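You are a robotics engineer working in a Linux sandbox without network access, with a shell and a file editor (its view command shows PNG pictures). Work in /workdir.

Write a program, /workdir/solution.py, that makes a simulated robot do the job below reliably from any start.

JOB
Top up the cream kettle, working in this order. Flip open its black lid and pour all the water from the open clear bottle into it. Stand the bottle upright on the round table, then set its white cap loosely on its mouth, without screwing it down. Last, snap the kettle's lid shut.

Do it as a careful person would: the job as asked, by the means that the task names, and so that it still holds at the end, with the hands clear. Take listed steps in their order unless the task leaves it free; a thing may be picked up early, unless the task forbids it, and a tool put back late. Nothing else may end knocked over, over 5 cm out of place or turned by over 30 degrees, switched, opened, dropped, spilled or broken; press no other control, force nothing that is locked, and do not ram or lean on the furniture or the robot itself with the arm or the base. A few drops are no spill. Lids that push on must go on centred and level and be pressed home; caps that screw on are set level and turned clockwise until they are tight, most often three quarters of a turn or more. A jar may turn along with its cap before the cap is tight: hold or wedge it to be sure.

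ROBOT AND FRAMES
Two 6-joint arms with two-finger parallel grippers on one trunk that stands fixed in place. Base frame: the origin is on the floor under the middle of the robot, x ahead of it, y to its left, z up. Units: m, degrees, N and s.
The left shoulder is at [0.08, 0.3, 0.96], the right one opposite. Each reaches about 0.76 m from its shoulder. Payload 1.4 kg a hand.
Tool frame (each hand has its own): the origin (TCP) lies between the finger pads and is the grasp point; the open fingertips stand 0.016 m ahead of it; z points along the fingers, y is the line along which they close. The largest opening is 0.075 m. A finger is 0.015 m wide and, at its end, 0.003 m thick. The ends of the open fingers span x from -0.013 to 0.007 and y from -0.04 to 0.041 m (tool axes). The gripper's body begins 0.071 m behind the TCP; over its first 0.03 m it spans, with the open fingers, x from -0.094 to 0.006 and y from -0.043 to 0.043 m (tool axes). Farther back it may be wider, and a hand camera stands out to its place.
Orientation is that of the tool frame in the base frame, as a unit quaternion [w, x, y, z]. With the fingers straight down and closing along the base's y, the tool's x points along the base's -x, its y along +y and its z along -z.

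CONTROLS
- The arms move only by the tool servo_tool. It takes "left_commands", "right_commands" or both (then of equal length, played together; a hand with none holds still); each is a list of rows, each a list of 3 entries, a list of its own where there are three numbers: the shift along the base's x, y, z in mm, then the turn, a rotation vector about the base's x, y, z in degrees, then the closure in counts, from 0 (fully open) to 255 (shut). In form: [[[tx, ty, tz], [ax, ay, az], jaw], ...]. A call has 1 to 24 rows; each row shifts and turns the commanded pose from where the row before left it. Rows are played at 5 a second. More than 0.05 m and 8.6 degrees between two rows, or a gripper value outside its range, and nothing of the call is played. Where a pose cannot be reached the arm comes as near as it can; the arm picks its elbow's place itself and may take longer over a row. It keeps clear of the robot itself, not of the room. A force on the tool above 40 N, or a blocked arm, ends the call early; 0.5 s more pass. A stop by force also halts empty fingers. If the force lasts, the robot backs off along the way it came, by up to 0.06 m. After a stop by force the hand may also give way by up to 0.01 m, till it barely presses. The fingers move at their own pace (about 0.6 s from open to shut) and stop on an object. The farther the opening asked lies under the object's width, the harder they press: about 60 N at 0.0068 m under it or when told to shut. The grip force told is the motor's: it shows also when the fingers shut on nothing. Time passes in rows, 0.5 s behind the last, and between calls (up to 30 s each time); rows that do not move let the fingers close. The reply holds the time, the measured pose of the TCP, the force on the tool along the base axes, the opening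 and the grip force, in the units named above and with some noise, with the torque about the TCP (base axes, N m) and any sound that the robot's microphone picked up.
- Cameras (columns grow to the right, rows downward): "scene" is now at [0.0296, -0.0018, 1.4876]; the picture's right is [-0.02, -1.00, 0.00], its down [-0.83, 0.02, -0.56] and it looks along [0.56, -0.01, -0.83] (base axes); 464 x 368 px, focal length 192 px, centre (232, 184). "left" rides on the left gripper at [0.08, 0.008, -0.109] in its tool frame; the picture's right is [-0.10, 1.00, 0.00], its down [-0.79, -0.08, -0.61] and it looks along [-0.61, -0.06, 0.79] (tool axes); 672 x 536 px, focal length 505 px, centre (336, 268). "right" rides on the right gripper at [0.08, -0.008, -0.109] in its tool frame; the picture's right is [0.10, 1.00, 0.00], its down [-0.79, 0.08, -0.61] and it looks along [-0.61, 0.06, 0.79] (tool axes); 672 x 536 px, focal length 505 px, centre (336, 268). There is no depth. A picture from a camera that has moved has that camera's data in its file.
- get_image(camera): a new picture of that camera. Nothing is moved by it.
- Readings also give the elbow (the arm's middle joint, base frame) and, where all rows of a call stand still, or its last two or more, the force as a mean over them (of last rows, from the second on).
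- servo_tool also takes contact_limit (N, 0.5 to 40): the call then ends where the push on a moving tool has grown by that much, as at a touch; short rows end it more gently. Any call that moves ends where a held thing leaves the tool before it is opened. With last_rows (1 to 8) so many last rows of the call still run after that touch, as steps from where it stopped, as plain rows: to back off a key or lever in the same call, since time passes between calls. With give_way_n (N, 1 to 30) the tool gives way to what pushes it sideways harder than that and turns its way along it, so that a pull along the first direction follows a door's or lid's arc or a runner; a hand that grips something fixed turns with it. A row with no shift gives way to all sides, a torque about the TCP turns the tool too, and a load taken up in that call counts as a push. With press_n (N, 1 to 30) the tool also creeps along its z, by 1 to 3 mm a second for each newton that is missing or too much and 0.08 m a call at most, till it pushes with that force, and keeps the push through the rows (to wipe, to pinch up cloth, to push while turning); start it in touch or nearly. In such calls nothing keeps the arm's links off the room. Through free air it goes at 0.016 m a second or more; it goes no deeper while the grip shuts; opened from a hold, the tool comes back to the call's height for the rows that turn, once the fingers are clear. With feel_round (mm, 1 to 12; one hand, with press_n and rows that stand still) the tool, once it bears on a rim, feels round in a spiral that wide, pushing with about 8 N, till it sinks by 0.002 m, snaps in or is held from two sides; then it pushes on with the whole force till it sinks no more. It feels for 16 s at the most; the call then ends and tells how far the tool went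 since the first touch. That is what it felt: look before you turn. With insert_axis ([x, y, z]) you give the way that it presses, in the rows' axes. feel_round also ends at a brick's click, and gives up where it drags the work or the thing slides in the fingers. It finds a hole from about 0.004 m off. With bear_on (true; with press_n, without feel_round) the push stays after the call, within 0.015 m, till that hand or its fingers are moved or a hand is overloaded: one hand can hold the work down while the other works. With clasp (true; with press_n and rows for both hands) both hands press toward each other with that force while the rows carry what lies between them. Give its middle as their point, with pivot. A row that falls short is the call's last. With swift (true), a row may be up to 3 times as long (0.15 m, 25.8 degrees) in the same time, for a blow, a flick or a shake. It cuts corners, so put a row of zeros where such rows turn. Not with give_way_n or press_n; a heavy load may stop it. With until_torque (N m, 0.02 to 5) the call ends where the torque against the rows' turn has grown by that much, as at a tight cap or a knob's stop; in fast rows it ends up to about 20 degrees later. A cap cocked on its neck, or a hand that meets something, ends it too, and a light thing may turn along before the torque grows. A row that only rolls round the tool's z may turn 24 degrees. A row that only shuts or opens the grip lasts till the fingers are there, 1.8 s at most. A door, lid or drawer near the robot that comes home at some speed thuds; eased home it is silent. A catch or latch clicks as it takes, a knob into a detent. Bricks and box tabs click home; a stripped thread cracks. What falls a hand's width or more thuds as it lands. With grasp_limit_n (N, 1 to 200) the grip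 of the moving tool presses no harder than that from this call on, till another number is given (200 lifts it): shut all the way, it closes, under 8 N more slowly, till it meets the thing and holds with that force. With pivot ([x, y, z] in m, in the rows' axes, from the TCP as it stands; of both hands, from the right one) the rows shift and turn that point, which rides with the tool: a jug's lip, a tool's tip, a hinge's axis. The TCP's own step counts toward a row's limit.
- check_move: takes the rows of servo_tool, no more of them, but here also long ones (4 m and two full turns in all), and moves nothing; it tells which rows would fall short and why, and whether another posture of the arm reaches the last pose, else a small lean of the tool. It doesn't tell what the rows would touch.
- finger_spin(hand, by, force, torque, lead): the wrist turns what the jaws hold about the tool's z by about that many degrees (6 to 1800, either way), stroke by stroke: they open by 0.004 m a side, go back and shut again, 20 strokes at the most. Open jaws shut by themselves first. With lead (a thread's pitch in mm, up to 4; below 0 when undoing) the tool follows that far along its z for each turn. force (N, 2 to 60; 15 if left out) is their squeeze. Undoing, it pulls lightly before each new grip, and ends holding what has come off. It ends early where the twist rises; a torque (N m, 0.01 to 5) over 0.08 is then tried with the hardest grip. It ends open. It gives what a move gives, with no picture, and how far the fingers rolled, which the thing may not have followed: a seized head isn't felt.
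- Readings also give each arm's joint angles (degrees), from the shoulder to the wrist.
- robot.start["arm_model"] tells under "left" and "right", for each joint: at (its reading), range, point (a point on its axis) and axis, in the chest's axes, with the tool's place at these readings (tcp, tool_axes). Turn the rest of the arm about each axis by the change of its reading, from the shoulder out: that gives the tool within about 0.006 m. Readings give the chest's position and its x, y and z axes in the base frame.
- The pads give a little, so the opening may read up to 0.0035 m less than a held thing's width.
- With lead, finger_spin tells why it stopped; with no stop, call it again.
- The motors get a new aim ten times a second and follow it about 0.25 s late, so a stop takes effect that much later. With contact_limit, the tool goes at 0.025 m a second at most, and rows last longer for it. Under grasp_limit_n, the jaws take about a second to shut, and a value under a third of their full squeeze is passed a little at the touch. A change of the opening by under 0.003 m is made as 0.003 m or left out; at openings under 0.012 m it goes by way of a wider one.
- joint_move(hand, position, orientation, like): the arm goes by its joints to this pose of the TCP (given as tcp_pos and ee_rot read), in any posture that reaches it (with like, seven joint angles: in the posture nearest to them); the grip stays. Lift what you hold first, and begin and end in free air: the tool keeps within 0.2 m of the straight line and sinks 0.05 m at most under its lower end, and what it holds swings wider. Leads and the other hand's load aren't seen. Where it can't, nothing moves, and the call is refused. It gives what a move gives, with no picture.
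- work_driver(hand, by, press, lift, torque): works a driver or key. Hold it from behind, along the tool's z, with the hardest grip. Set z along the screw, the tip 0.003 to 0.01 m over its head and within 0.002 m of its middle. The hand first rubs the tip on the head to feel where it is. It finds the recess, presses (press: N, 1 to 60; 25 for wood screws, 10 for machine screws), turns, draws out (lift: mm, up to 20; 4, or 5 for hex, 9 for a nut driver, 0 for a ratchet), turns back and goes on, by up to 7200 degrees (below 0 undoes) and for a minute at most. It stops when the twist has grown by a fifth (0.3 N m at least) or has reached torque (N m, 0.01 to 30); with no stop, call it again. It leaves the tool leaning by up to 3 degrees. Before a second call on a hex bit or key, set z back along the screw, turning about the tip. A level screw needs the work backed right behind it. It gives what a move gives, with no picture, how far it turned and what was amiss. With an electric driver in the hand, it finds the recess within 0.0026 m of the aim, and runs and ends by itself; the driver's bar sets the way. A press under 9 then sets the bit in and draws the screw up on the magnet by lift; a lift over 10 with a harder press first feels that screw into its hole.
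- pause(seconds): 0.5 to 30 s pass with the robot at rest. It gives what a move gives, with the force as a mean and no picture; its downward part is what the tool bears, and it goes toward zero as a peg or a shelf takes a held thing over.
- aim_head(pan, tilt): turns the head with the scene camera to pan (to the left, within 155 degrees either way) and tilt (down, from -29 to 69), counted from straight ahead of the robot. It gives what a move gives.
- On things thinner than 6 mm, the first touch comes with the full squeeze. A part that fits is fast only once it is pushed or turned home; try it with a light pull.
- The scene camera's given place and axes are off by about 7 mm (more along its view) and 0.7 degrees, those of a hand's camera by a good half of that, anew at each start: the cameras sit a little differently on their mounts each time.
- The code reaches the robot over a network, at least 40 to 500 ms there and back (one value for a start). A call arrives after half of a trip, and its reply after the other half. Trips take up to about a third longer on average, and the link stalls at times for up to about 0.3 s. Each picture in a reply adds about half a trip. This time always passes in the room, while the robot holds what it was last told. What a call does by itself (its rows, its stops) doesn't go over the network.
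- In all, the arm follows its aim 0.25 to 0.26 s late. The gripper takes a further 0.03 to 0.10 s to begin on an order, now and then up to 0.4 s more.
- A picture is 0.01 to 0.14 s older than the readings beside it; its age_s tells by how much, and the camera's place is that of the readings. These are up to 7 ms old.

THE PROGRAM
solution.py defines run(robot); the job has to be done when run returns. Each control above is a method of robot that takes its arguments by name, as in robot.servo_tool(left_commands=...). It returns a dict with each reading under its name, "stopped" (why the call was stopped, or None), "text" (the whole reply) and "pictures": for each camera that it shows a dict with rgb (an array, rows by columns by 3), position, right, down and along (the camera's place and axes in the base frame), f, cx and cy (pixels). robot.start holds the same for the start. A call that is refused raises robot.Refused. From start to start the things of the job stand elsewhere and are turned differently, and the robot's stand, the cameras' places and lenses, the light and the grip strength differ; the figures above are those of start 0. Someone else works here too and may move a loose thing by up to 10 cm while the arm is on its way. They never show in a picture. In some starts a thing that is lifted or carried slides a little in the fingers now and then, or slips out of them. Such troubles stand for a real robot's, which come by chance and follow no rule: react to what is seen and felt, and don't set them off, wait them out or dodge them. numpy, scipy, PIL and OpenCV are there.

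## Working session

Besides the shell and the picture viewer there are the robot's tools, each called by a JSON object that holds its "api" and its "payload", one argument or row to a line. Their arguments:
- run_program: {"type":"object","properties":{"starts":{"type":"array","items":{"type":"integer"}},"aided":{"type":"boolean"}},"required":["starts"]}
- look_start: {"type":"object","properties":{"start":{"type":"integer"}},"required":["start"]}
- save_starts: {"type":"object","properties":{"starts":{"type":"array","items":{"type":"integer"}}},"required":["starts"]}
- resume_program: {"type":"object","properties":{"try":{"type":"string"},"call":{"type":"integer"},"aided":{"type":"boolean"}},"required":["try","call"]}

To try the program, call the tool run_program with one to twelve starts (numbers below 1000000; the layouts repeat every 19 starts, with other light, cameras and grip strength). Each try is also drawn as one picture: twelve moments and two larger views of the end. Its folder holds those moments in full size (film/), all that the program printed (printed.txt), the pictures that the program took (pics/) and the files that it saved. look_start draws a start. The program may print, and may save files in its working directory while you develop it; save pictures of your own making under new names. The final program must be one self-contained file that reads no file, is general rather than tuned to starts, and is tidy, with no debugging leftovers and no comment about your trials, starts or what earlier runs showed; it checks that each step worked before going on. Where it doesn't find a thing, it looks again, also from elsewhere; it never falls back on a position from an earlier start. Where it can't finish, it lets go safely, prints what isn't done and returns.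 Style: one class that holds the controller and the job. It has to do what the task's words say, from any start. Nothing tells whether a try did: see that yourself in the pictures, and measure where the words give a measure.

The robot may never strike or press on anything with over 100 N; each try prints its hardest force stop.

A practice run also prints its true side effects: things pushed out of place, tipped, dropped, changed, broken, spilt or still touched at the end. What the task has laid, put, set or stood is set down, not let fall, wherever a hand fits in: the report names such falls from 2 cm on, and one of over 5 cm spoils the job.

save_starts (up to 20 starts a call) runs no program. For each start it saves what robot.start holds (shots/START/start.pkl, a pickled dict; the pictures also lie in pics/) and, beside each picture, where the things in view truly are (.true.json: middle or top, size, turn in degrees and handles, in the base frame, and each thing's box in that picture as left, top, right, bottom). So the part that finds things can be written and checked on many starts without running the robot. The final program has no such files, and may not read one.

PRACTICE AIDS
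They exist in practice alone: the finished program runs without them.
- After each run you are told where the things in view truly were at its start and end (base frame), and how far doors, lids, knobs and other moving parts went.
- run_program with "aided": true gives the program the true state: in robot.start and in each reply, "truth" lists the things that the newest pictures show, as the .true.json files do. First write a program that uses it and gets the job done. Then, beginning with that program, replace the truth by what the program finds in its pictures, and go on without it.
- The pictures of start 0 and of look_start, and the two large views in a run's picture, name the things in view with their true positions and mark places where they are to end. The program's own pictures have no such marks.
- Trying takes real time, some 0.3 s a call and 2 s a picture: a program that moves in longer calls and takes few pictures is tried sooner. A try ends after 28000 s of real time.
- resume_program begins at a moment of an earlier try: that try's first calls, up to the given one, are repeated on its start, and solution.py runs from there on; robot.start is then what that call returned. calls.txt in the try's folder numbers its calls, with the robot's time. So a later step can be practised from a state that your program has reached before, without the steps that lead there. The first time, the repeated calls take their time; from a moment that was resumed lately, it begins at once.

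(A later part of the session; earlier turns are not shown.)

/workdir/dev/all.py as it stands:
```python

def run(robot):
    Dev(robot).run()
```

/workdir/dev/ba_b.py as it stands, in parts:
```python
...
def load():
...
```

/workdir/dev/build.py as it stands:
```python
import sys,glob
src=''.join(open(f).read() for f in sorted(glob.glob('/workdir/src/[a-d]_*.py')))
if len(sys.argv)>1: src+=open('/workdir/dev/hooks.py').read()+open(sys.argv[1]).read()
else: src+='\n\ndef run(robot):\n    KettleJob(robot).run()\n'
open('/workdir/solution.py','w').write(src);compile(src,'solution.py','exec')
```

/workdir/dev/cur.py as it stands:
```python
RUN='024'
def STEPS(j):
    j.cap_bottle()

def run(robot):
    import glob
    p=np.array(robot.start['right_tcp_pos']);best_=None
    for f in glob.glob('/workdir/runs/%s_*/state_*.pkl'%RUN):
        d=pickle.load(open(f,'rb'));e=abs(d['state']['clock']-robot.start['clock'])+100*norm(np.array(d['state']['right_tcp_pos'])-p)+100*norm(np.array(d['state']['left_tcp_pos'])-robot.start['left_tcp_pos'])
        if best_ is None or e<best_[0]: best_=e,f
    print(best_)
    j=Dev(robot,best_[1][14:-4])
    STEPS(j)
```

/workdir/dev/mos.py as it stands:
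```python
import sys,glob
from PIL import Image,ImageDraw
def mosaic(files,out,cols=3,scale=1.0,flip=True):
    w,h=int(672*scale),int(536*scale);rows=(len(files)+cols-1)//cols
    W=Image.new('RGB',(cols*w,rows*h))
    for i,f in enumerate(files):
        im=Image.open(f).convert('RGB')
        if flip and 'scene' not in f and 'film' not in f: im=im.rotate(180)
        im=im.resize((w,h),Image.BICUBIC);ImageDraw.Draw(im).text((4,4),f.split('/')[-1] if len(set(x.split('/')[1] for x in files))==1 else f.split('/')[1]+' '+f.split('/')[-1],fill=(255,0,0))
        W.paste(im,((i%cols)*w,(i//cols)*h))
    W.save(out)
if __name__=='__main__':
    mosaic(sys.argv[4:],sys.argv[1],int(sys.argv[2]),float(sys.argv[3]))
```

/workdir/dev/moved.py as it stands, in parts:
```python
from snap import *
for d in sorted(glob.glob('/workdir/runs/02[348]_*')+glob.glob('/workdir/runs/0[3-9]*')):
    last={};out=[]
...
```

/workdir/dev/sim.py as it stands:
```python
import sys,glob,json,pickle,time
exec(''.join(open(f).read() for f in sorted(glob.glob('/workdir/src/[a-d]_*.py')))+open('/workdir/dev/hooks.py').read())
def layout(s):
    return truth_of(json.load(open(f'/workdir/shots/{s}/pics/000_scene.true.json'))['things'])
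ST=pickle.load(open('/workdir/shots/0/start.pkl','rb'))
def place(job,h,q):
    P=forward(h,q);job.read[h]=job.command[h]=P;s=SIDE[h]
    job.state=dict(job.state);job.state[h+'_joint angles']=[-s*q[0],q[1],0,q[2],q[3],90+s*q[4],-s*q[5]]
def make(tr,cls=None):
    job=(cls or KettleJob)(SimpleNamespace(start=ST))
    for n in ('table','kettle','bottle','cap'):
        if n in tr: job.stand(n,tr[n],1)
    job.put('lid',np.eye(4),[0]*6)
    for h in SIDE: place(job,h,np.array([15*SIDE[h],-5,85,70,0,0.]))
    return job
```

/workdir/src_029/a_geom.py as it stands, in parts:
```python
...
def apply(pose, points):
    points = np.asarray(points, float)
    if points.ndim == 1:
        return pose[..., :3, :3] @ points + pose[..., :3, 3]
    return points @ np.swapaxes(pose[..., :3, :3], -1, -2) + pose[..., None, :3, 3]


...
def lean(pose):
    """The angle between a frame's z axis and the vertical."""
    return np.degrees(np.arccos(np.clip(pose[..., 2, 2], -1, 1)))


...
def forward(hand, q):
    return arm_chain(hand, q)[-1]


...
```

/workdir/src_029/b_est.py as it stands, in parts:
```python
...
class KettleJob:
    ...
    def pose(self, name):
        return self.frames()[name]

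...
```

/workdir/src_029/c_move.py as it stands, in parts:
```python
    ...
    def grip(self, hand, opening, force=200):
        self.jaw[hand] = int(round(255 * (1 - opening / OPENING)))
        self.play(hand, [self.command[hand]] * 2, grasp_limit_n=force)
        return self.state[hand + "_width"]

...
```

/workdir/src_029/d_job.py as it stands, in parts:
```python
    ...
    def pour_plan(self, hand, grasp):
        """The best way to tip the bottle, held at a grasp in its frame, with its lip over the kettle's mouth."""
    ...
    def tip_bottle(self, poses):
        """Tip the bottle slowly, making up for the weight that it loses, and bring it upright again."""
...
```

```bash
cd /workdir; cat > solution.py <<'EOF'
def run(robot):
    s=robot.start
    print({k:v for k,v in s.items() if k not in('pictures','text','arm_model') and not k.startswith('right')})
    def go(rows):
        r=robot.servo_tool(left_commands=rows)
        print(r['left_tcp_pos'],r['left_ee_rot'],r['left_joint angles'],r['stopped'],[l for l in r['text'].split('\n') if 'reach' in l])
    go([[[0,0,0],[0,0,0],0]]*3)
    go([[[10,0,0],[0,0,0],0]]*5)
    go([[[10,0,0],[0,0,0],0]]*5)
    go([[[-10,0,0],[0,0,0],0]]*10)
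    go([[[-10,0,0],[0,0,0],0]]*10)
    go([[[10,0,0],[0,0,0],0]]*10)
EOF
```

```text
(no output)
```

{"api": "resume_program", "payload": {
  "try": "029_start42",
  "call": 30
}}

```text
start 42: the program ran to its end; ended at 69 s after 6 calls; force stops 0; side effects: none; picture: runs/034_start42/film.png
truly, at the start (base frame, m): kettle lid middle [0.476, 0.113, 0.919], turned to -0.0 degrees (shut 0.0, open 82.0); berry squeeze bottle middle [0.462, -0.149, 0.807], turned -76.0 degrees; kettle middle [0.462, 0.088, 0.818], turned -118.0 degrees; second bistro table top top [0.53, -0.05, 0.72], turned 0.0 degrees; berry squeeze bottle cap middle [0.37, -0.204, 0.745], turned 0.0 degrees; kettle switch middle [0.366, 0.112, 0.742], turned to -0.0 degrees (shut 0.0, open 14.0)
truly, at the end (base frame, m): kettle lid middle [0.453, 0.068, 0.976], turned to 82.0 degrees (shut 0.0, open 82.0); berry squeeze bottle middle [0.462, -0.149, 0.807], turned -76.0 degrees; kettle middle [0.463, 0.088, 0.818], turned -118.0 degrees; second bistro table top top [0.53, -0.05, 0.72], turned 0.0 degrees; berry squeeze bottle cap middle [0.37, -0.204, 0.745], turned 0.0 degrees; kettle switch middle [0.366, 0.111, 0.742], turned to 0.0 degrees (shut 0.0, open 14.0)
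truly, parts that move: kettle lid turns from 0 (shut) to 82 (open) degrees: -0 at the start, -0 to 82 on the way, 82 at the end; kettle switch turns from 0 (shut) to 14 (open) degrees: -0 at the start, -0 to -0 on the way, 0 at the end
{'stopped': None, 'clock': 58.4, 'left_tcp_pos': [0.1974, 0.1566, 1.0209], 'left_ee_rot': [0.5, 0.41, 0.761, 0.058], 'left_ft_force': [-0.9, -1.8, 1.1], 'left_ft_torque': [-0.04, -0.03, 0.08], 'left_width': 0.0748, 'left_grip_force': 0.0, 'left_joint angles': [85.2, -46.7, 0.0, 138.6, 50.0, 141.1, 9.9], 'left_elbow': [0.045, 0.4721, 1.1412], 'left hand out of reach, approached as far as the arm can': "row 10 (row 10: the arm would meet the robot's body; short by 0.03 m and 5.0 degrees)", "left joints allow a turn about the tool's z of": [150.0, 0.0], 'chest position': [-0.0, 0.0, 0.96], 'chest axes': [[1.0, 0.0, 0.0], [0.0, 1.0, 0.0], [0.0, 0.0, 1.0]], 'head pan, tilt': [0.0, 50.1]}
[0.1971, 0.1576, 1.0193] [0.499, 0.411, 0.761, 0.06] [85.2, -46.8, 0.0, 139.0, 50.0, 141.1, 9.9] None []
[0.2453, 0.157, 1.0185] [0.494, 0.417, 0.76, 0.065] [64.1, -46.9, 0.0, 141.9, 33.3, 125.9, -11.3] None []
[0.2922, 0.1589, 1.0109] [0.488, 0.419, 0.763, 0.066] [48.4, -40.8, 0.0, 142.6, 22.2, 113.1, -21.6] None []
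[0.196, 0.1572, 1.0107] [0.488, 0.422, 0.761, 0.062] [84.9, -46.4, 0.0, 140.1, 49.4, 140.0, 9.3] None []
[0.1959, 0.1572, 1.0108] [0.489, 0.422, 0.761, 0.062] [85.0, -46.5, 0.0, 140.1, 49.4, 140.0, 9.3] None ["left hand out of reach, approached as far as the arm can: row 1 (row 1: the arm would meet the robot's body; short by 0.011 m and 0.0 degrees)"]
[0.2955, 0.1592, 1.0115] [0.489, 0.42, 0.762, 0.064] [47.5, -40.3, 0.0, 142.5, 21.6, 112.2, -22.2] None []
```

```bash
cd /workdir; grep -l "out of reach" runs/*/trace.txt | head -20; grep -h "approached as far" runs/02[3-9]*/trace.txt runs/030*/trace.txt | cut -c1-330 | head -20; python3 dev/mos.py /tmp/a.png 4 0.55 $(ls runs/029_start46/pics/*.png | sed -n '13,32p'); sed -n '30,135p' runs/029_start46/calls.txt | awk '{printf "%s:%s:%s ", $1,$2,substr($4,1,3)}'
```

```text
runs/015_start5/trace.txt
runs/018_start15/trace.txt
30:54.8:ser 31:56.8:ser 32:58.0:ser 33:62.1:ser 34:62.2:get 35:65.8:ser 36:69.6:ser 37:69.7:get 38:73.3:ser 39:73.4:get 40:75.6:ser 41:76.8:ser 42:76.9:get 43:79.5:ser 44:80.7:ser 45:81.9:ser 46:83.1:ser 47:84.7:ser 48:87.3:ser 49:90.4:ser 50:90.5:get 51:94.4:ser 52:99.3:ser 53:100.7:ser 54:104.9:ser 55:105.0:get 56:109.9:ser 57:110.0:get 58:114.6:ser 59:116.0:pau 60:117.8:ser 61:119.2:pau 62:121.5:ser 63:122.9:pau 64:124.5:ser 65:125.9:pau 66:127.7:ser 67:129.1:pau 68:130.7:ser 69:132.1:pau 70:133.9:ser 71:135.3:pau 72:136.9:ser 73:138.3:pau 74:139.9:ser 75:141.3:pau 76:142.9:ser 77:144.3:pau 78:145.9:ser 79:147.3:pau 80:148.9:ser 81:150.3:pau 82:151.9:ser 83:153.3:pau 84:154.9:ser 85:156.4:pau 86:161.0:pau 87:166.4:ser 88:170.6:ser 89:170.7:get 90:173.1:ser 91:173.2:get 92:176.1:ser 93:176.2:get 94:179.9:ser 95:187.2:ser 96:189.4:ser 97:192.4:ser 98:192.5:get 99:195.2:ser 100:195.3:get 101:197.7:ser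 102:197.8:get 103:201.9:ser 104:203.3:ser 105:204.7:ser 106:206.1:ser 107:207.5:ser 108:208.7:ser 109:209.9:ser 110:211.1:ser 111:212.3:ser 112:213.6:ser 113:214.8:ser 114:216.0:ser 115:217.2:ser 116:218.4:ser 117:219.6:ser 118:222.0:ser 119:224.7:ser 120:224.8:get 121:227.8:ser 122:227.9:get 123:231.4:ser 124:231.5:get 125:233.8:pau 126:234.8:ser 127:235.8:ser 128:239.2:ser 129:239.3:get 130:243.5:ser 131:243.6:get 132:247.7:ser 133:250.3:ser 134:250.4:get 135:253.0:ser 
```

View /tmp/a.png

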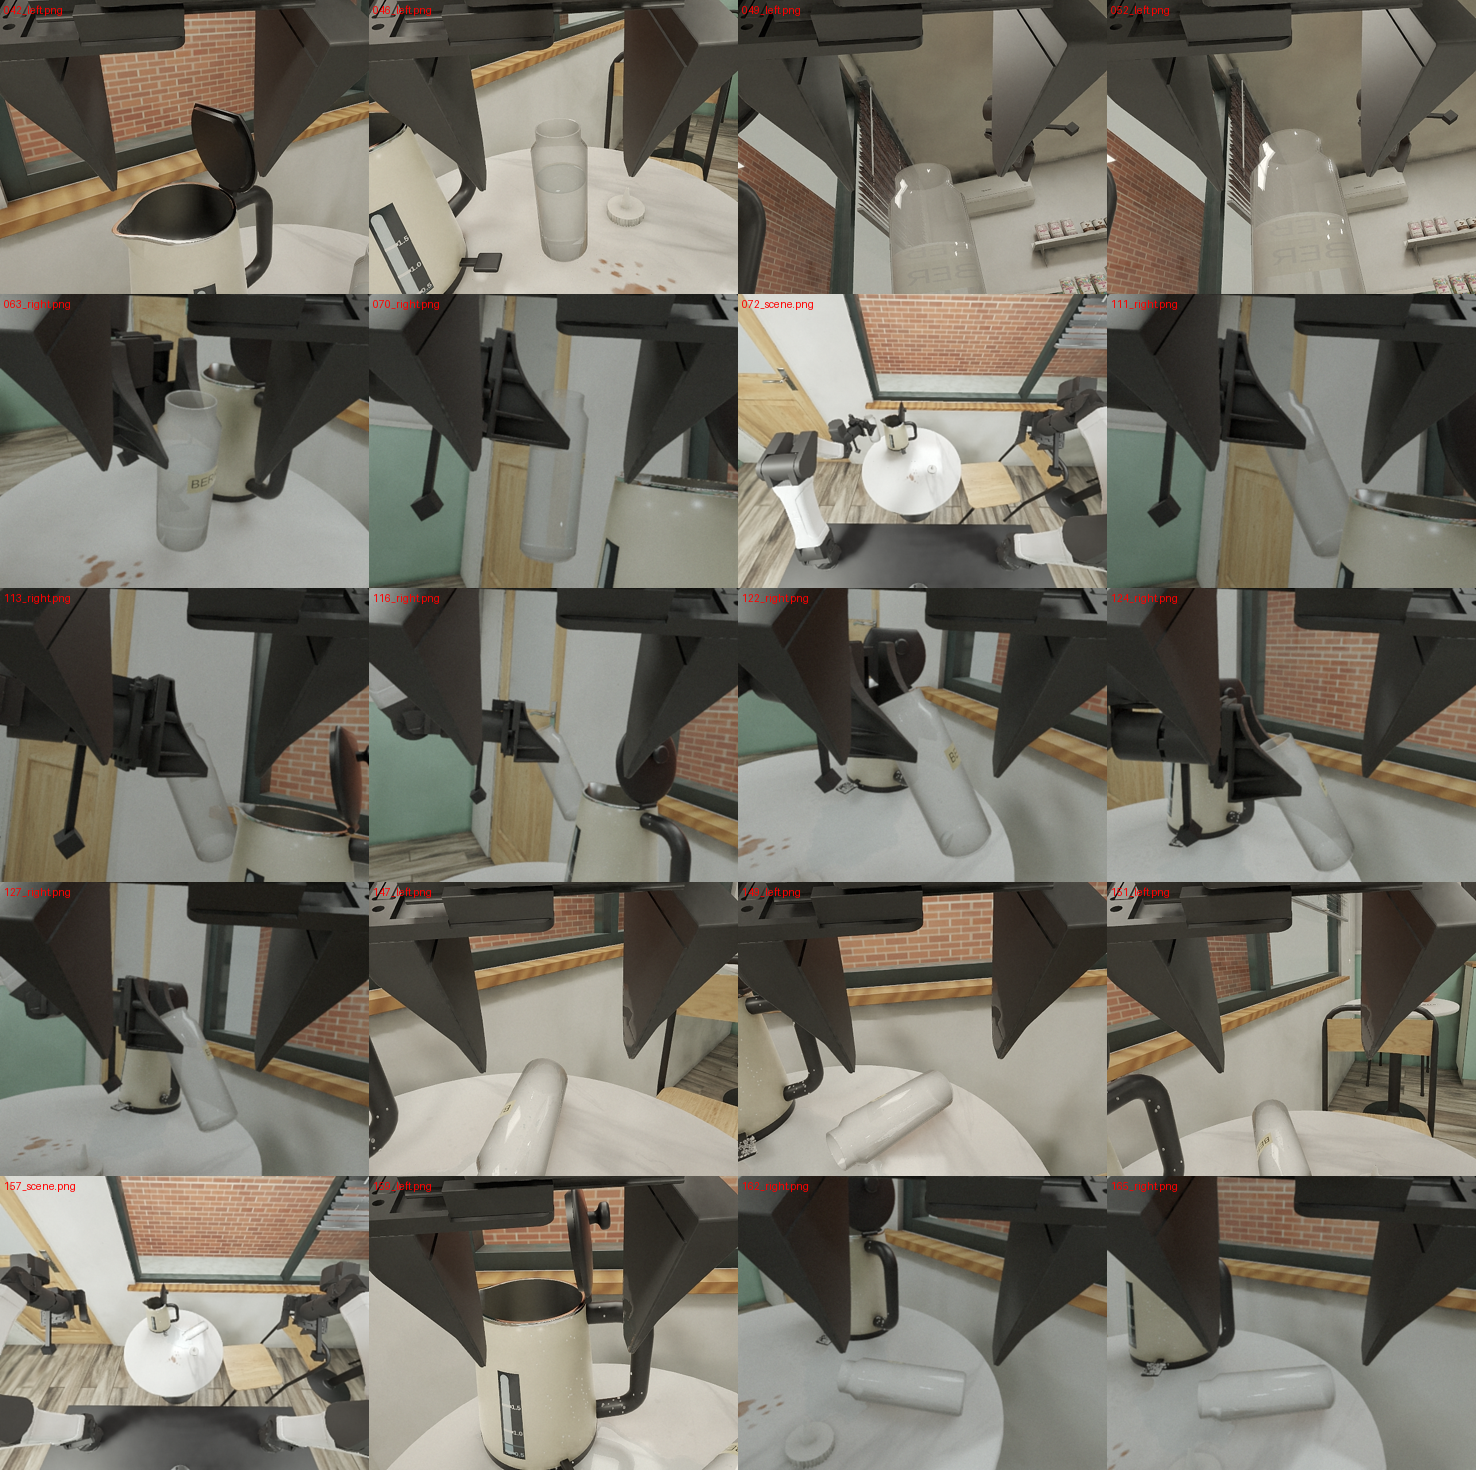

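```bash
cd /workdir; for d in runs/02[348]_* runs/030_*; do echo "$d: $(grep -E 'hold change' $d/trace.txt | sed -E 's/.*hold change (\[[^]]*\]) grasp (\[[^]]*\]).*/\1/' | python3 -c "
import sys,re
o=[]
for l in sys.stdin:
    v=[float(x) for x in re.findall(r'-?[\d.]+(?:e-?\d+)?',l)];o.append('%.0f/%.0f'%(v[2],(v[3]**2+v[4]**2)**.5))
print(' '.join(o))") | $(grep -E 'w0.06' $d/trace.txt | head -1 | sed -E 's/.* (w0[0-9.]* g[0-9.]*).*/\1/')"; done; sed -n '/>> pour/,/<< pour/p' runs/030_start38/trace.txt | cut -c1-220 | grep -v 'weigh\|off ' | head -120
```

```text
runs/023_start0: -1/0 0/1 2/0 -2/1 | w0.0603 g29.9
runs/023_start14: -0/1 1/0 1/1 -0/0 | 
runs/023_start3: -1/0 1/0 1/0 3/1 | 
runs/023_start5: -2/0 -0/1 1/1 0/0 | w0.0619 g28.6
runs/024_start1: -2/1 1/1 -2/0 -2/0 | 
runs/024_start10: -3/1 0/0 1/3 1/0 | 
runs/024_start2: -2/0 2/0 0/1 -0/0 | w0.0605 g29.4
runs/024_start4: -2/1 -0/1 1/0 1/1 | w0.0612 g27.8
runs/024_start6: -2/1 3/0 -0/0 1/0 | w0.0617 g28.4
runs/024_start7: -1/0 -3/0 1/2 4/20 | w0.06 g27.4
runs/024_start8: -1/0 -0/1 1/0 -2/0 | w0.0607 g30.2
runs/024_start9: -2/1 1/1 1/0 2/1 | w0.0614 g28.3
runs/028_start20: -3/0 -0/0 1/0 3/0 | 
runs/028_start21: -1/0 -1/0 1/0 1/1 | w0.0617 g29.1
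runs/028_start27: -2/0 0/1 2/1 1/1 | w0.0617 g30.6
runs/028_start30: -1/1 -0/1 3/0 -0/0 | w0.0612 g26.5
runs/028_start31: 1/0 -8/0 1/0 3/1 | w0.0616 g28.3
runs/028_start32: -2/2 1/1 1/4 5/1 | 
runs/028_start34: -2/1 -1/0 -2/2 1/1 | 
runs/028_start35: -2/1 -1/1 2/0 -2/1 | w0.0612 g25.8
runs/028_start36: -3/0 1/0 -2/1 -3/1 1/0 5/1 | w0.0616 g30.1
runs/028_start37: -3/1 -1/1 1/0 2/0 | w0.0608 g27.9
runs/030_start38: -2/1 0/1 5/22 -5/0 -0/0 -4/0 | w0.0605 g29.1
runs/030_start42: -1/0 4/0 2/0 -3/1 | w0.061 g28.2
runs/030_start46: -1/0 10/1 -7/1 -4/0 | w0.0608 g30.7
>> pour
>> pick_bottle
#43 t86.3 servo_tool right n14 p[ 0.36  -0.384  1.097] F[-1.2  0.2 -2.4] T[ 0.01 -0.12  0.05] w0.0749 g0.1   
   pour_plan left 0.125 2.86 0.3s
   pour_plan left 0.112 2.86 0.2s
   pour_plan left 0.097 2.83 0.2s
   pour_plan right 0.125 2.41 0.9s
   pour_plan right 0.112 2.27 0.8s
   pour_plan right 0.097 2.21 0.7s
#44 t92.6 servo_tool left n13 p[0.474 0.036 0.977] F[-5.8  4.4 -2.7] T[ 0.02  0.05 -0.03] w0.0749 g0.0   
#45 pic left
   look left ('bottle', 0.13) table:0.75 kettle:0.71 lid:0.96 bottle:0.71 | jump left 1.9/0.3 table 1.2/0.0 kettle 1.3/0.1 bottle 1.2/0.0 cap 1.0/0.0 lid 1.4/0.1 | err kettle[2. 3. 0.] bottle[2. 4. 0.] cap[3. 2. 0.] lid 
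#46 t96.0 servo_tool left n11 p[0.486 0.007 0.849] F[ 0.8 -1.   2.7] T[ 0.05  0.08 -0.02] w0.0749 g0.0   
#47 pic left
   look left ('bottle',) kettle:0.83 bottle:0.54 | jump left 3.6/0.5 | err kettle[2. 2. 0.] bottle[3. 3. 0.] cap[4. 2. 0.] lid 82.0 82.0
#48 t98.2 servo_tool left n6 p[ 0.519 -0.004  0.84 ] F[-1.4  1.1  0.8] T[-0.07 -0.07 -0.02] w0.0749 g0.1   
#49 t99.5 servo_tool left n3 p[ 0.521 -0.003  0.834] F[ 1.3 -0.3 -0.8] T[-0.03  0.05  0.  ] w0.0749 g0.1   
#50 pic left
   look left ('bottle',) table:0.87 bottle:0.54 | jump left 1.2/0.2 | err kettle[2. 2. 0.] bottle[3. 3. 0.] cap[4. 2. 0.] lid 82.0 82.0
#51 t101.9 servo_tool left n7 p[ 0.566 -0.022  0.824] F[-4.6  2.4  2.9] T[-0.08 -0.07  0.02] w0.0749 g0.0   
#52 t103.1 servo_tool left n3 p[ 0.566 -0.022  0.823] F[-3.5  1.7  2.6] T[-0.03 -0.05  0.04] w0.0749 g0.0   
#53 t104.7 servo_tool left n2 p[ 0.566 -0.021  0.822] F[-3.3  1.7  2.6] T[-0.04  0.03  0.  ] w0.0605 g29.1   
#54 t107.7 servo_tool left n12 p[ 0.564 -0.019  0.862] F[-0.1 -0.6 -6.5] T[-0.03 -0.11 -0.03] w0.0605 g28.5   
      lag 50.7 mm 7.5 deg [-14.067   7.76  -48.137] q [-36.  41. 103. -45.  11.   5.] dq [-0.2  2.3  1.3  3.9 -0.2 -0.1]
#55 t111.3 servo_tool right n15 p[ 0.543 -0.153  0.945] F[ 0.   0.6 -0.1] T[-0.11  0.09 -0.07] w0.0749 g0.0   
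#56 pic right
   look right ('bottle', 0.13) table:0.85 kettle:0.89 lid:0.68 bottle:0.78 | jump right 4.4/0.5 bottle 4.5/1.3 | err kettle[2. 2. 0.] bottle[2. 4. 2.] cap[3. 1. 0.] lid 82.0 82.0
#57 t115.8 servo_tool right n15 p[ 0.361 -0.374  1.093] F[ 2.5 -0.3  2.2] T[ 0.02 -0.07  0.04] w0.0749 g0.1   
   hold change [ 2.809 -0.762 -1.798  0.045 -1.286  0.   ] grasp [-0.006  0.001  0.098] tilt 1.4022184518763456 1
<< pick_bottle  79.9s
== pick_bottle57 after call 57
>> bring_to_kettle
   pour_plan left 0.098 2.83 0.2s
#58 t118.4 servo_tool left n9 p[0.482 0.034 0.922] F[ 2.6 -3.4 -5.5] T[-0.05 -0.05 -0.04] w0.0601 g26.3   
      lag 29.7 mm 5.3 deg [ -5.362   5.098 -28.713] q [-46.  23. 116. -28.  50. -13.] dq [ 0.3  2.   1.   2.1 -1.4  0.3]
#59 t119.6 servo_tool left n3 p[0.48  0.034 0.923] F[ 2.8 -0.2 -6. ] T[ 0.04  0.08 -0.08] w0.0601 g26.7   
      lag 34.9 mm 6.3 deg [ -6.471   6.159 -33.698] q [-47.  23. 115. -28.  51. -13.] dq [ 0.2  2.3  1.   2.5 -1.4  0.4]
#60 t123.4 servo_tool right n16 p[ 0.481 -0.122  0.962] F[-6.5 -0.1 -2.1] T[-0.08  0.06 -0.09] w0.0749 g0.1   
#61 pic right
   look right ('bottle', 0.13) table:0.86 kettle:0.78 lid:0.85 bottle:0.68 | jump right 2.2/0.5 bottle 2.1/0.8 | err kettle[2. 2. 0.] bottle[3. 2. 1.] cap[3. 1. 0.] lid 82.0 82.0
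#62 t128.0 servo_tool right n16 p[ 0.361 -0.38   1.092] F[2.1 0.3 2. ] T[ 0.   -0.03  0.03] w0.0749 g0.0   
   hold change [ 1.693  0.38   0.179  0.265 -0.757 -0.   ] grasp [-0.006  0.001  0.098] tilt 1.0118963125261504 1
#63 pic scene
   look scene ('kettle',) table:0.95 bottle:0.55 kettle:0.79 lid:0.81 | jump | err kettle[2. 2. 0.] bottle[3. 2. 1.] cap[3. 1. 0.] lid 82.0 82.0
<< bring_to_kettle  33.7s
== bring_to_kettle63 after call 63
#64 t132.7 servo_tool left n17 p[0.487 0.05  0.947] F[ 2.9 -3.6 -4.8] T[ 0.08 -0.08  0.01] w0.0601 g26.3   
      lag 35.2 mm 6.1 deg [ -9.455   5.551 -33.499] q [-34.  12. 117. -13.  23. -43.] dq [-0.1  2.2  0.8  2.7  0.1  1. ]
#65 t134.1 pause right n0 p[ 0.361 -0.38   1.092] F[ 3.7 -0.7  2.4] T[ 0.   -0.03  0.04] w0.0749 g0.0   
#66 t135.7 servo_tool left n5 p[0.483 0.056 0.945] F[ 1.  -1.  -6.4] T[ 0.13 -0.12  0.01] w0.0601 g26.8   
      lag 41.7 mm 7.0 deg [-12.759   7.316 -38.968] q [-32.  10. 116.  -9.  17. -48.] dq [-0.2  2.1  1.4  3.   0.2  1.2]
#67 t137.0 pause right n0 p[ 0.361 -0.38   1.092] F[2.7 0.2 2.1] T[ 0.04 -0.06  0.03] w0.0749 g0.1   
#68 t138.8 servo_tool left n6 p[0.484 0.059 0.956] F[ 1.  -1.  -6.4] T[ 0.1  -0.09 -0.01] w0.0601 g26.3   
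      lag 42.9 mm 6.9 deg [-12.835   7.88  -40.216] q [-29.   9. 115.  -7.  10. -54.] dq [-0.3  1.9  1.9  2.7  1.   1.2]
#69 t140.2 pause right n0 p[ 0.361 -0.38   1.091] F[ 2.2 -0.7  1.1] T[-0.01 -0.08  0.01] w0.0749 g0.1   
#70 t142.0 servo_tool left n6 p[0.482 0.062 0.962] F[ 1.5 -1.7 -6. ] T[ 0.08 -0.11 -0.02] w0.0572 g29.6   
      lag 42.7 mm 6.8 deg [-12.735   7.923 -40.022] q [-26.   9. 114.  -3.   2. -59.] dq [-0.2  1.9  2.   2.8  1.   0.9]
#71 t143.4 pause right n0 p[ 0.361 -0.38   1.091] F[2.3 0.1 1.2] T[ 0.02 -0.03  0.04] w0.0749 g0.1   
#72 t145.2 servo_tool left n6 p[0.481 0.063 0.969] F[-2.4  0.7 -5.6] T[ 0.1  -0.12  0.01] w0.0572 g29.0   
      lag 41.6 mm 6.7 deg [-11.92    7.213 -39.176] q [-23.   9. 113.  -1.  -6. -64.] dq [-0.3  1.8  1.9  2.9  1.7  1. ]
#73 t146.5 pause right n0 p[ 0.361 -0.381  1.092] F[2.3 0.7 2.5] T[0.02 0.   0.05] w0.0749 g0.1   
#74 t148.3 servo_tool left n6 p[0.479 0.064 0.979] F[-2.3  0.5 -4.3] T[ 0.15 -0.06  0.06] w0.0572 g29.3   
      lag 36.9 mm 6.0 deg [-11.385   5.504 -34.708] q [-20.   9. 112.   1. -14. -69.] dq [-0.5  1.3  1.9  2.8  1.8  1.2]
#75 t149.7 pause right n0 p[ 0.361 -0.381  1.092] F[ 1.9 -0.3  1.9] T[-0.02 -0.05  0.01] w0.0749 g0.0   
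#76 t151.5 servo_tool left n6 p[0.476 0.068 0.988] F[-7.5  2.2 -4.3] T[ 0.09 -0.1  -0.02] w0.0572 g28.9   
      lag 29.6 mm 5.0 deg [-10.019   5.731 -27.264] q [-17.  10. 111.   3. -21. -74.] dq [-0.3  0.4  1.9  2.5  2.   1.3]
#77 t152.9 pause right n0 p[ 0.361 -0.381  1.092] F[ 1.5 -0.3  1.3] T[ 0.02 -0.01  0.06] w0.0749 g0.0   
#78 t154.4 servo_tool left n5 p[0.475 0.074 0.994] F[-5.3  0.2 -4.4] T[ 0.17 -0.09  0.04] w0.0572 g28.8   
      lag 25.9 mm 4.6 deg [ -8.189   5.558 -23.943] q [-15.  11. 110.   5. -28. -77.] dq [-0.2  0.3  1.8  2.4  2.2  1.1]
#79 t155.8 pause right n0 p[ 0.36  -0.381  1.092] F[ 2.6 -0.1  1.7] T[ 0.03 -0.01  0.05] w0.0749 g0.1   
#80 t157.4 servo_tool left n5 p[0.477 0.079 1.006] F[-4.6 -0.3 -3.6] T[ 0.14 -0.07  0.05] w0.0572 g28.9   
      lag 20.1 mm 3.7 deg [ -5.778   3.955 -18.829] q [-12.  12. 108.   6. -35. -81.] dq [-0.2  0.   1.6  1.7  2.2  0.7]
#81 t158.8 pause right n0 p[ 0.36  -0.381  1.092] F[ 1.4 -0.8  1.6] T[ 0.03 -0.02  0.04] w0.0749 g0.1   
#82 t160.4 servo_tool left n5 p[0.479 0.083 1.018] F[-0.9 -1.1 -2.2] T[ 0.06 -0.09  0.09] w0.0572 g28.0   
      lag 12.7 mm 2.4 deg [ -2.732   2.563 -12.125] q [-10.  14. 107.   8. -41. -84.] dq [-0.2 -0.   1.   1.1  1.8  0.9]
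#83 t161.8 pause right n0 p[ 0.36  -0.381  1.092] F[2.  0.  1.2] T[ 0.01 -0.06  0.05] w0.0749 g0.1   
#84 t163.3 servo_tool left n5 p[0.481 0.09  1.027] F[-1.3 -0.8 -0.8] T[ 0.05  0.   -0.01] w0.0569 g26.9   
#85 t164.7 pause right n0 p[ 0.36  -0.381  1.091] F[ 2.5 -0.6  1.7] T[ 0.   -0.07  0.  ] w0.0749 g0.1   
#86 t166.3 servo_tool left n5 p[0.482 0.097 1.03 ] F[1.5 0.  0.2] T[0.13 0.06 0.05] w0.0569 g26.5   
#87 t167.7 pause right n0 p[ 0.36  -0.381  1.091] F[ 1.1 -0.4  0.2] T[-0.03 -0.02  0.04] w0.0749 g0.1   
#88 t169.3 servo_tool left n5 p[0.485 0.104 1.036] F[-1.6  0.8  0.9] T[ 0.05  0.01 -0.02] w0.0569 g25.8   
#89 t170.6 pause right n0 p[ 0.36  -0.381  1.091] F[1.7 0.2 0.6] T[ 0.   -0.02  0.03] w0.0749 g0.1   
#90 t175.2 pause right n0 p[ 0.36  -0.381  1.091] F[ 1.6 -1.1  0.1] T[ 0.02 -0.05  0.02] w0.0749 g0.1   
#91 t180.7 servo_tool left n24 p[0.475 0.037 0.927] F[-0.3  1.7  2.1] T[ 0.03  0.16 -0.02] w0.0569 g25.5   
#92 t184.6 servo_tool right n16 p[ 0.478 -0.12   0.965] F[-9.5 -1.7 -3.8] T[-0.04 -0.05 -0.08] w0.0749 g0.0   
#93 pic right
   look right ('bottle', 0.13) table:0.88 kettle:0.79 lid:0.95 | jump right 3.1/0.2 | err kettle[2. 2. 0.] bottle[-4. -0. 11.] cap[3. 2. 0.] lid 82.0 81.8
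#94 t187.3 servo_tool right n6 p[ 0.387 -0.159  0.945] F[6.1 0.4 0.3] T[0.02 0.04 0.12] w0.0749 g0.1   
#95 pic right
   look right ('bottle', 0.13) table:0.88 kettle:0.79 lid:0.60 bottle:0.75 | jump right 1.5/0.4 bottle 38.9/22.2 | err kettle[2. 2. 0.] bottle[35.  4. 17.] cap[3. 1. 0.] lid 82.0 81.8
#96 t191.3 servo_tool right n13 p[ 0.358 -0.379  1.092] F[-1.3  1.  -4.1] T[ 0.02 -0.06  0.05] w0.0749 g0.1   
   hold change [ 38.328  -0.653   5.327  -0.426 -22.089   0.   ] grasp [-0.006  0.001  0.103] tilt 22.06517726528618 23
!! pour Failure('the bottle has not been tipped far enough')
>> withdraw
#97 t192.9 pause right n0 p[ 0.358 -0.38   1.093] F[-1.7  0.1 -2.2] T[-0.04 -0.05  0.06] w0.0749 g0.1   
#98 t194.9 servo_tool left n7 p[0.471 0.041 0.967] F[ 1.2 -0.6 -3. ] T[-0.07 -0.01 -0.05] w0.0569 g25.8   
      lag 12.5 mm 1.4 deg [ -0.734   1.51  -12.348] q [-47.  17. 113. -12.  50. -14.] dq [ 0.1  1.   1.1 -1.1 -0.3  0.3]
#99 t195.9 servo_tool right n2 p[ 0.358 -0.38   1.093] F[-1.2  0.  -3.1] T[ 0.02 -0.08  0.08] w0.0749 g0.1   
<< withdraw  19.7s
== withdraw99 after call 99
#100 pic scene
>> find
#101 t201.3 servo_tool right n17 p[ 0.561 -0.052  0.863] F[-13.   -2.3   0.1] T[-0.04  0.   -0.04] w0.0749 g0.0   
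#102 pic right
   look right ('kettle', 0.597) table:0.94 bottle:0.67 kettle:0.83 lid:0.72 | jump right 3.1/0.3 bottle 3.2/0.8 | err kettle[1. 3. 0.] bottle[35.  8. 16.] cap[3. 2. 0.] lid 82.0 81.8
#103 t205.0 servo_tool right n9 p[ 0.37  -0.222  0.878] F[ 6.3  1.2 -0.3] T[0.02 0.08 0.06] w0.0749 g0.1   
#104 pic right
   look right ('cap', 0.597) table:0.81 kettle:0.88 bottle:0.79 cap:0.54 | jump right 2.6/0.3 | err kettle[1. 3. 0.] bottle[34. 10. 16.] cap[3. 2. 0.] lid 82.0 81.8
<< find  42.0s
>> pour
>> bring_to_kettle
   pour_plan left 0.104 1.26 0.2s
#105 t208.2 servo_tool left n9 p[0.442 0.057 0.935] F[ 1.6 -2.5  0.8] T[-0.06 -0.02  0.08] w0.0569 g25.3   
#106 t210.3 servo_tool right n7 p[ 0.421 -0.1    0.964] F[-5.8 -0.3 -3.2] T[-0.07 -0.06 -0.05] w0.0749 g0.1   
#107 pic right
   look right ('bottle', 0.13) table:0.81 kettle:0.86 bottle:0.59 | jump right 2.2/0.2 bottle 6.2/0.2 | err kettle[1. 3. 0.] bottle[ 3. -1.  1.] cap[3. 2. 0.] lid 82.0 81.8
#108 t214.8 servo_tool right n15 p[ 0.361 -0.378  1.089] F[-2.8  2.  -5.8] T[ 0.   -0.08  0.12] w0.0749 g0.0   
   hold change [-0.567 -0.694 -5.202 -0.177 -0.007 -0.   ] grasp [-0.005  0.001  0.11 ] tilt 0.7409846871786339 1
#109 pic scene
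   look scene ('kettle',) table:0.95 cap:0.40 kettle:0.77 lid:0.88 | jump | err kettle[1. 3. 0.] bottle[ 3. -0.  1.] cap[3. 2. 0.] lid 82.0 81.8
```

```bash
cd /workdir; sed -n '/<< bring_to_kettle/,/<< stand_bottle/p' runs/024_start7/trace.txt | cut -c1-200 | grep -v 'weigh\|off \|pause\|lag ' | head -48; for d in runs/02[348]_* runs/030_*; do echo "$d: $(sed -n '/>> pick_bottle/,/<< stand_bottle/p' $d/trace.txt | grep servo_tool | grep -oE 'w0\.0[56][0-9]* g[0-9.]+' | python3 -c "
import sys
o=[];last=9
for l in sys.stdin:
    w,g=l.split();w=float(w[1:])
    if abs(w-last)>.0007: o.append('%.1f/%s'%(w*1000,g[1:]));last=w
print(' '.join(o))")"; done
```

```text
<< bring_to_kettle  31.0s
== bring_to_kettle52 after call 52
#53 t119.6 servo_tool right n16 p[ 0.493 -0.049  0.962] F[-1.8 -0.6 -4.1] T[0.1  0.04 0.03] w0.06 g26.2   
#55 t123.1 servo_tool right n6 p[ 0.491 -0.046  0.965] F[-6.2 -4.5 -4. ] T[ 0.14  0.06 -0.01] w0.0572 g27.8   
#57 t126.6 servo_tool right n6 p[ 0.491 -0.042  0.968] F[-3.6 -3.  -4.8] T[0.15 0.02 0.  ] w0.0572 g27.6   
#59 t130.2 servo_tool right n6 p[ 0.491 -0.039  0.973] F[-4.5 -4.4 -5.4] T[0.18 0.02 0.09] w0.0572 g27.9   
#61 t133.7 servo_tool right n6 p[ 0.491 -0.036  0.977] F[-3.7 -2.9 -4.3] T[0.16 0.09 0.01] w0.0572 g27.6   
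#63 t137.2 servo_tool right n6 p[ 0.492 -0.034  0.982] F[-4.7 -4.8 -6.1] T[0.22 0.04 0.11] w0.0572 g27.7   
#65 t140.7 servo_tool right n6 p[ 0.493 -0.032  0.986] F[-2.4 -3.1 -3.3] T[0.15 0.11 0.02] w0.0572 g27.7   
#67 t144.0 servo_tool right n5 p[ 0.492 -0.027  0.994] F[-3.8 -6.2 -4.2] T[0.2  0.09 0.01] w0.0572 g27.6   
#69 t147.3 servo_tool right n5 p[ 0.492 -0.023  1.005] F[-2.4 -5.8 -3.4] T[0.17 0.14 0.02] w0.0572 g27.7   
#71 t150.7 servo_tool right n5 p[ 0.493 -0.02   1.016] F[-4.3 -6.1 -4. ] T[0.15 0.1  0.05] w0.0572 g26.9   
#73 t154.0 servo_tool right n5 p[ 0.49  -0.014  1.023] F[-3.1 -5.9 -1.7] T[0.14 0.02 0.03] w0.0572 g26.3   
#75 t157.8 servo_tool right n5 p[ 0.489 -0.009  1.026] F[-1.9 -3.9 -0.9] T[0.05 0.03 0.  ] w0.0568 g28.3   
#77 t161.1 servo_tool right n5 p[ 0.488 -0.001  1.029] F[1.8 3.5 1.4] T[0.07 0.09 0.01] w0.0568 g28.7   
#80 t172.8 servo_tool right n23 p[ 0.492 -0.073  0.944] F[0.3 0.6 1.5] T[-0.07  0.05 -0.05] w0.0568 g28.5   
#81 t176.0 servo_tool left n12 p[0.427 0.04  1.008] F[-5.4  3.6 -1.7] T[ 0.06  0.06 -0.01] w0.0752 g0.0   
#82 pic left
   look left ('bottle', 0.13) table:0.71 cap:0.59 lid:0.83 | jump left 2.9/0.2 | err kettle[-2. -6.  0.] bottle[ -7. -11.   8.] cap[-4. -5.  0.] lid 82.0 81.8
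#83 t179.0 servo_tool left n5 p[0.358 0.062 1.024] F[ 1.3  0.5 -0.8] T[ 0.    0.   -0.12] w0.0752 g0.0   
#84 pic left
   look left ('bottle', 0.13) table:0.53 lid:0.89 | jump left 2.5/0.5 | err kettle[-1. -6.  0.] bottle[ -6. -11.   9.] cap[-4. -5.  0.] lid 82.0 81.8
#85 t182.2 servo_tool left n5 p[0.343 0.149 1.008] F[ 3.1 -2.1  3.2] T[0.01 0.05 0.05] w0.0752 g0.1   
#86 pic left
   look left ('bottle', 0.13) table:0.62 kettle:0.99 lid:0.74 bottle:0.42 | jump left 3.5/0.2 table 1.3/0.0 kettle 1.3/0.1 bottle 11.0/2.5 lid 1.1/0.1 | err kettle[-0. -6.  0.] bottle[-15. -18.  10.] 
#87 t186.5 servo_tool left n12 p[0.352 0.384 1.091] F[-2.6 -1.9 -4.8] T[ 0.01 -0.06 -0.01] w0.0752 g0.1   
   hold change [-7.066  0.346  1.217 -0.097 -2.423  0.   ] grasp [0.006 0.    0.1  ] tilt 2.3042176418044495 23
<< pour  812.6s
== pour87 after call 87
>> stand_bottle
>> set_down bottle
#88 t190.4 servo_tool right n11 p[ 0.636 -0.175  0.899] F[-5.3 -0.9  1.9] T[ 0.   -0.11  0.03] w0.0568 g27.8   
#89 t194.3 servo_tool left n15 p[ 0.436 -0.064  0.95 ] F[-2.4  3.7  0.7] T[-0.01  0.09 -0.02] w0.0752 g0.1   
#90 pic left
   look left ('bottle', 0.13) table:0.59 bottle:0.86 | jump left 4.4/0.7 table 1.2/0.0 bottle 46.6/20.2 cap 1.1/0.0 | err kettle[-0. -7.  0.] bottle[24. -2. 15.] cap[-4. -6.  0.] lid 82.0 81.8
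#91 t199.4 servo_tool left n15 p[0.358 0.388 1.088] F[-0.6 -1.6 -2.7] T[ 0.05 -0.1   0.06] w0.0752 g0.2   
   hold change [ 44.312   1.442   4.06    0.625 -20.047   0.   ] grasp [-0.003 -0.     0.103] tilt 20.838830087748004 22
#92 t201.3 servo_tool right n6 p[ 0.626 -0.179  0.875] F[-1.9 -1.  -1.9] T[ 0.   -0.06  0.01] w0.0568 g28.0   
   z 38.5 lean 6.9
#93 t202.9 servo_tool right n4 p[ 0.63  -0.178  0.876] F[-7.8 -2.4  1. ] T[ 0.02 -0.04  0.04] w0.0568 g27.5   
   z 38.7 lean 4.3
#94 t204.5 servo_tool right n4 p[ 0.628 -0.177  0.864] F[-3.6 -1.8  0.7] T[ 0.02 -0.02  0.04] w0.0568 g27.8   
   z 26.8 lean 1.5
#95 t205.8 servo_tool right n3 p[ 0.627 -0.178  0.854] F[-5.5 -1.   0.4] T[0.03 0.01 0.01] w0.0568 g27.3   
   z 17.0 lean 0.3
#96 t207.2 servo_tool right n3 p[ 0.629 -0.177  0.852] F[-5.5 -0.5  0.9] T[-0.01 -0.03  0.05] w0.0568 g27.8   
   z 15.3 lean 0.2
#97 t208.6 servo_tool right n3 p[ 0.629 -0.177  0.851] F[-3.9 -0.5  0.7] T[0.02 0.02 0.04] w0.0568 g28.2   
runs/023_start0: 60.3/29.9 59.4/29.0
runs/023_start14: 58.2/30.1 57.3/29.9
runs/023_start3: 59.0/29.8 58.1/29.6
runs/023_start5: 61.9/28.6 60.9/27.4
runs/024_start1: 57.4/26.9 56.6/29.5
runs/024_start10: 58.7/27.2 57.4/27.5 56.6/26.9
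runs/024_start2: 60.5/29.4 58.8/26.5
runs/024_start4: 61.2/27.8 58.5/26.9
runs/024_start6: 61.7/28.4
runs/024_start7: 60.0/27.4 57.2/27.8
runs/024_start8: 60.7/30.2 59.9/26.6
runs/024_start9: 61.4/28.3
runs/028_start20: 57.3/27.4
runs/028_start21: 61.7/29.1
runs/028_start27: 61.7/30.6 60.1/28.8
runs/028_start30: 61.2/26.5
runs/028_start31: 59.5/29.4 61.6/28.3 60.8/27.4 60.0/26.6
runs/028_start32: 58.4/26.0 57.4/27.1
runs/028_start34: 58.5/27.9 57.5/28.4
runs/028_start35: 61.2/25.8 60.0/31.0 58.6/29.6
runs/028_start36: 61.6/30.1
runs/028_start37: 60.8/27.9 60.0/26.1
runs/030_start38: 60.5/29.1 57.2/29.6
runs/030_start42: 61.0/28.2
runs/030_start46: 60.8/30.7
```

```bash
cd /workdir/dev; python3 build.py all.py; cat > t20.py <<'EOF'
from sim import *
import re
for d in sorted(glob.glob('/workdir/runs/02[348]_*')+glob.glob('/workdir/runs/030_*')):
    f=sorted(glob.glob(d+'/state_bring_to_kettle*.pkl'),key=lambda s:int(re.findall(r'(\d+)\.pkl',s)[0]))[0]
    s=pickle.load(open(f,'rb'));j=make({});j.__dict__.update(s);j.attempt=0
    h=j.holder['bottle'];g=inv(j.mean['bottle']);T=open(d+'/trace.txt').read()
    seg=T[T.index('<< bring_to_kettle'):];seg=seg[:seg.index(' pic ')]
    o=[]
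    for q in re.findall(r' q \[([^]]*)\]',seg)[:9]:
        q=np.array([float(x) for x in q.split()]);B=forward(h,q+j.lag(h,q))@j.mean['bottle'];y=forward(h,q+j.lag(h,q))[:3,1]
        o.append('%3.0f:%5.2f'%(lean(B),np.cross(-B[:3,2],-Z)@y))
    print(d[-11:],h[0],'h %.3f pitch %2.0f z %.0f load %.1f'%(g[2,3],np.degrees(-np.arcsin(g[2,2])),1000*j.mean['bottle'][2,3]+1000*g[2,3]*j.mean['bottle'][2,2],j.load[h]),'w %.1f'%(1000*j.state[h+'_width']),*o[::2])
EOF
python3 t20.py
```

```text
/023_start0 l h 0.096 pitch 16 z 7 load 5.1 w 60.3  35:-0.41  50:-0.56  67:-0.66  85:-0.72
023_start14 r h 0.096 pitch 15 z 6 load 2.7 w 58.2  36:-0.43  50:-0.43  60:-0.34  73:-0.22  85:-0.15
/023_start3 r h 0.124 pitch  2 z 7 load 4.2 w 58.8  36:-0.26  52:-0.35  66:-0.39  79:-0.41
/023_start5 r h 0.098 pitch 15 z 4 load 2.6 w 61.9  35:-0.39  50:-0.49  68:-0.58  85:-0.62
/024_start1 r h 0.098 pitch 15 z 8 load 2.6 w 57.4  35:-0.39  51:-0.48  68:-0.59  85:-0.63
024_start10 r h 0.099 pitch 15 z 5 load 2.7 w 58.5  34:-0.30  50:-0.38  67:-0.41  84:-0.40
/024_start2 r h 0.094 pitch 16 z 6 load 3.8 w 60.5  35:-0.28  47:-0.37  58:-0.45  72:-0.52  86:-0.60
/024_start4 l h 0.099 pitch 16 z 8 load 2.9 w 61.2  35:-0.14  44:-0.22  56:-0.37  68:-0.51  79:-0.64
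/024_start6 r h 0.097 pitch 15 z 6 load 4.6 w 61.7  35:-0.36  50:-0.48  68:-0.59  86:-0.63
/024_start7 r h 0.101 pitch 15 z 5 load 3.6 w 60.0  35:-0.42  50:-0.56  67:-0.66  85:-0.69  98:-0.66
/024_start8 l h 0.125 pitch  1 z 8 load 3.3 w 60.7  35:-0.38  51:-0.53  64:-0.58  78:-0.64  91:-0.64
/024_start9 r h 0.098 pitch 14 z 5 load 4.4 w 61.4  35:-0.28  50:-0.39  68:-0.49  85:-0.52
028_start20 r h 0.101 pitch 15 z 4 load 2.5 w 57.3  35:-0.25  51:-0.33  68:-0.39  85:-0.42
028_start21 r h 0.110 pitch  8 z 6 load 3.3 w 61.7  35:-0.32  51:-0.41  64:-0.43  78:-0.45
028_start27 l h 0.114 pitch  8 z 6 load 3.4 w 61.7  35:-0.43  51:-0.60  64:-0.67  78:-0.71  93:-0.74
028_start30 l h 0.098 pitch 16 z 8 load 2.1 w 61.2  35:-0.43  50:-0.49  64:-0.56  78:-0.57  94:-0.58
028_start31 r h 0.131 pitch  2 z 7 load 3.2 w 61.4  36:-0.35  50:-0.44  64:-0.47  79:-0.49  94:-0.49
028_start32 l h 0.097 pitch 18 z 7 load 2.8 w 57.7  35:-0.38  50:-0.45  67:-0.56  85:-0.61
028_start34 l h 0.099 pitch 15 z 5 load 2.4 w 57.5  35:-0.30  51:-0.39  68:-0.50  85:-0.58
028_start35 l h 0.100 pitch 16 z 5 load 4.4 w 60.7  35:-0.21  50:-0.32  64:-0.38  78:-0.42
028_start36 r h 0.101 pitch 15 z 3 load 2.5 w 61.6  35:-0.33  52:-0.32  65:-0.25  80:-0.18  89:-0.15
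028_start37 r h 0.102 pitch 15 z 5 load 2.6 w 60.4  36:-0.25  53:-0.22  65:-0.15  81:-0.07
030_start38 l h 0.098 pitch 17 z 6 load 3.9 w 60.1  35:-0.27  51:-0.38  68:-0.52  85:-0.61  99:-0.63
030_start42 l h 0.094 pitch 15 z 7 load 3.6 w 61.0  36:-0.39  46:-0.52  57:-0.62  71:-0.73  85:-0.82
030_start46 l h 0.115 pitch  3 z 14 load 3.1 w 60.8  35:-0.44  50:-0.57  68:-0.63  85:-0.64
```

```bash
cd /workdir/dev; cat r1.py; echo ------; cat res.py; ls ../runs/030_start38/state*; grep -n "squeez\|dent\|crush" -i ../runs/0*/printed.txt | head
```

```text
RUN='024'
def STEPS(j):
    j.cap_bottle()
------

def run(robot):
    import glob
    p=np.array(robot.start['right_tcp_pos']);best_=None
    for f in glob.glob('/workdir/runs/%s_*/state_*.pkl'%RUN):
        d=pickle.load(open(f,'rb'));e=abs(d['state']['clock']-robot.start['clock'])+100*norm(np.array(d['state']['right_tcp_pos'])-p)+100*norm(np.array(d['state']['left_tcp_pos'])-robot.start['left_tcp_pos'])
        if best_ is None or e<best_[0]: best_=e,f
    print(best_)
    j=Dev(robot,best_[1][14:-4])
    STEPS(j)
../runs/030_start38/state_bring_to_kettle109.pkl
../runs/030_start38/state_bring_to_kettle63.pkl
../runs/030_start38/state_cap_bottle200.pkl
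../runs/030_start38/state_open_lid42.pkl
../runs/030_start38/state_pick_bottle57.pkl
../runs/030_start38/state_pick_cap170.pkl
../runs/030_start38/state_pour138.pkl
../runs/030_start38/state_shut_lid210.pkl
../runs/030_start38/state_stand_bottle157.pkl
../runs/030_start38/state_survey15.pkl
../runs/030_start38/state_withdraw214.pkl
../runs/030_start38/state_withdraw217.pkl
../runs/030_start38/state_withdraw99.pkl
../runs/003_start0/printed.txt:2:{'kettle lid': {'name': 'kettle lid', 'centre': [0.533, 0.156, 0.919], 'handles': [[0.518, 0.159, 0.942]], 'moves': 'turns', 'axis': [0.25, 0.97, 0.0], 'pivot': [0.59, 0.141, 0.919], 'now': -0.0, 'shut_open': [0.0, 82.0]}, 'berry squeeze bottle': {'name': 'berry squeeze bottle', 'centre': [0.57, -0.023, 0.807], 'size': [0.062, 0.062, 0.175], 'yaw': -56.0, 'tilt': 0, 'foot_top_z': [0.72, 0.895]}, 'kettle': {'name': 'kettle', 'centre': [0.56, 0.148, 0.818], 'size': [0.219, 0.156, 0.196], 'yaw': -14.0, 'tilt': 0, 'foot_top_z': [0.72, 0.916], 'handles': [[0.651, 0.125, 0.833]]}, 'second bistro table top': {'name': 'second bistro table top', 'top': [0.58, -0.05, 0.72], 'size': [0.404, 0.404], 'yaw': 0.0}, 'berry squeeze bottle cap': {'name': 'berry squeeze bottle cap', 'centre': [0.42, -0.086, 0.745], 'size': [0.055, 0.054, 0.05], 'yaw': 0.0, 'tilt': 0, 'foot_top_z': [0.72, 0.77]}, 'kettle switch': {'name': 'kettle switch', 'centre': [0.56, 0.049, 0.742], 'handles': [[0.561, 0.044, 0.746]], 'moves': 'turns', 'axis': [0.96, 0.27, 0.0], 'pivot': [0.549, 0.086, 0.742], 'now': -0.0, 'shut_open': [0.0, 14.0]}}
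```

```bash
cd /workdir/dev; cat > r1.py <<'EOF'
RUN='030'
FORCE=30
def STEPS(j):
    hand=j.holder['bottle']
    if FORCE!=30: print('w',j.grip(hand,0,FORCE),j.state[hand+'_grip_force'])
    plan=j.pour_plan(hand,inv(j.mean['bottle']));poses=plan.base@plan.poses
    ow=j.wait
    def wait(t):
        ow(t);j.robot.get_image(camera='scene');b=j.robot.truth['berry squeeze bottle']
        print('exp tilt %.1f true %s w %.4f g %.1f'%(lean(j.pose('bottle')),b['tilt'],j.state[hand+'_width'],j.state[hand+'_grip_force']),'err',((apply(j.pose('bottle'),.0875*Z)-b['centre'])*1000).round())
    j.wait=wait
    j.tip_bottle(poses);wait(1)
EOF
cat r1.py res.py > cur.py; python3 build.py cur.py
```

```text
(no output)
```

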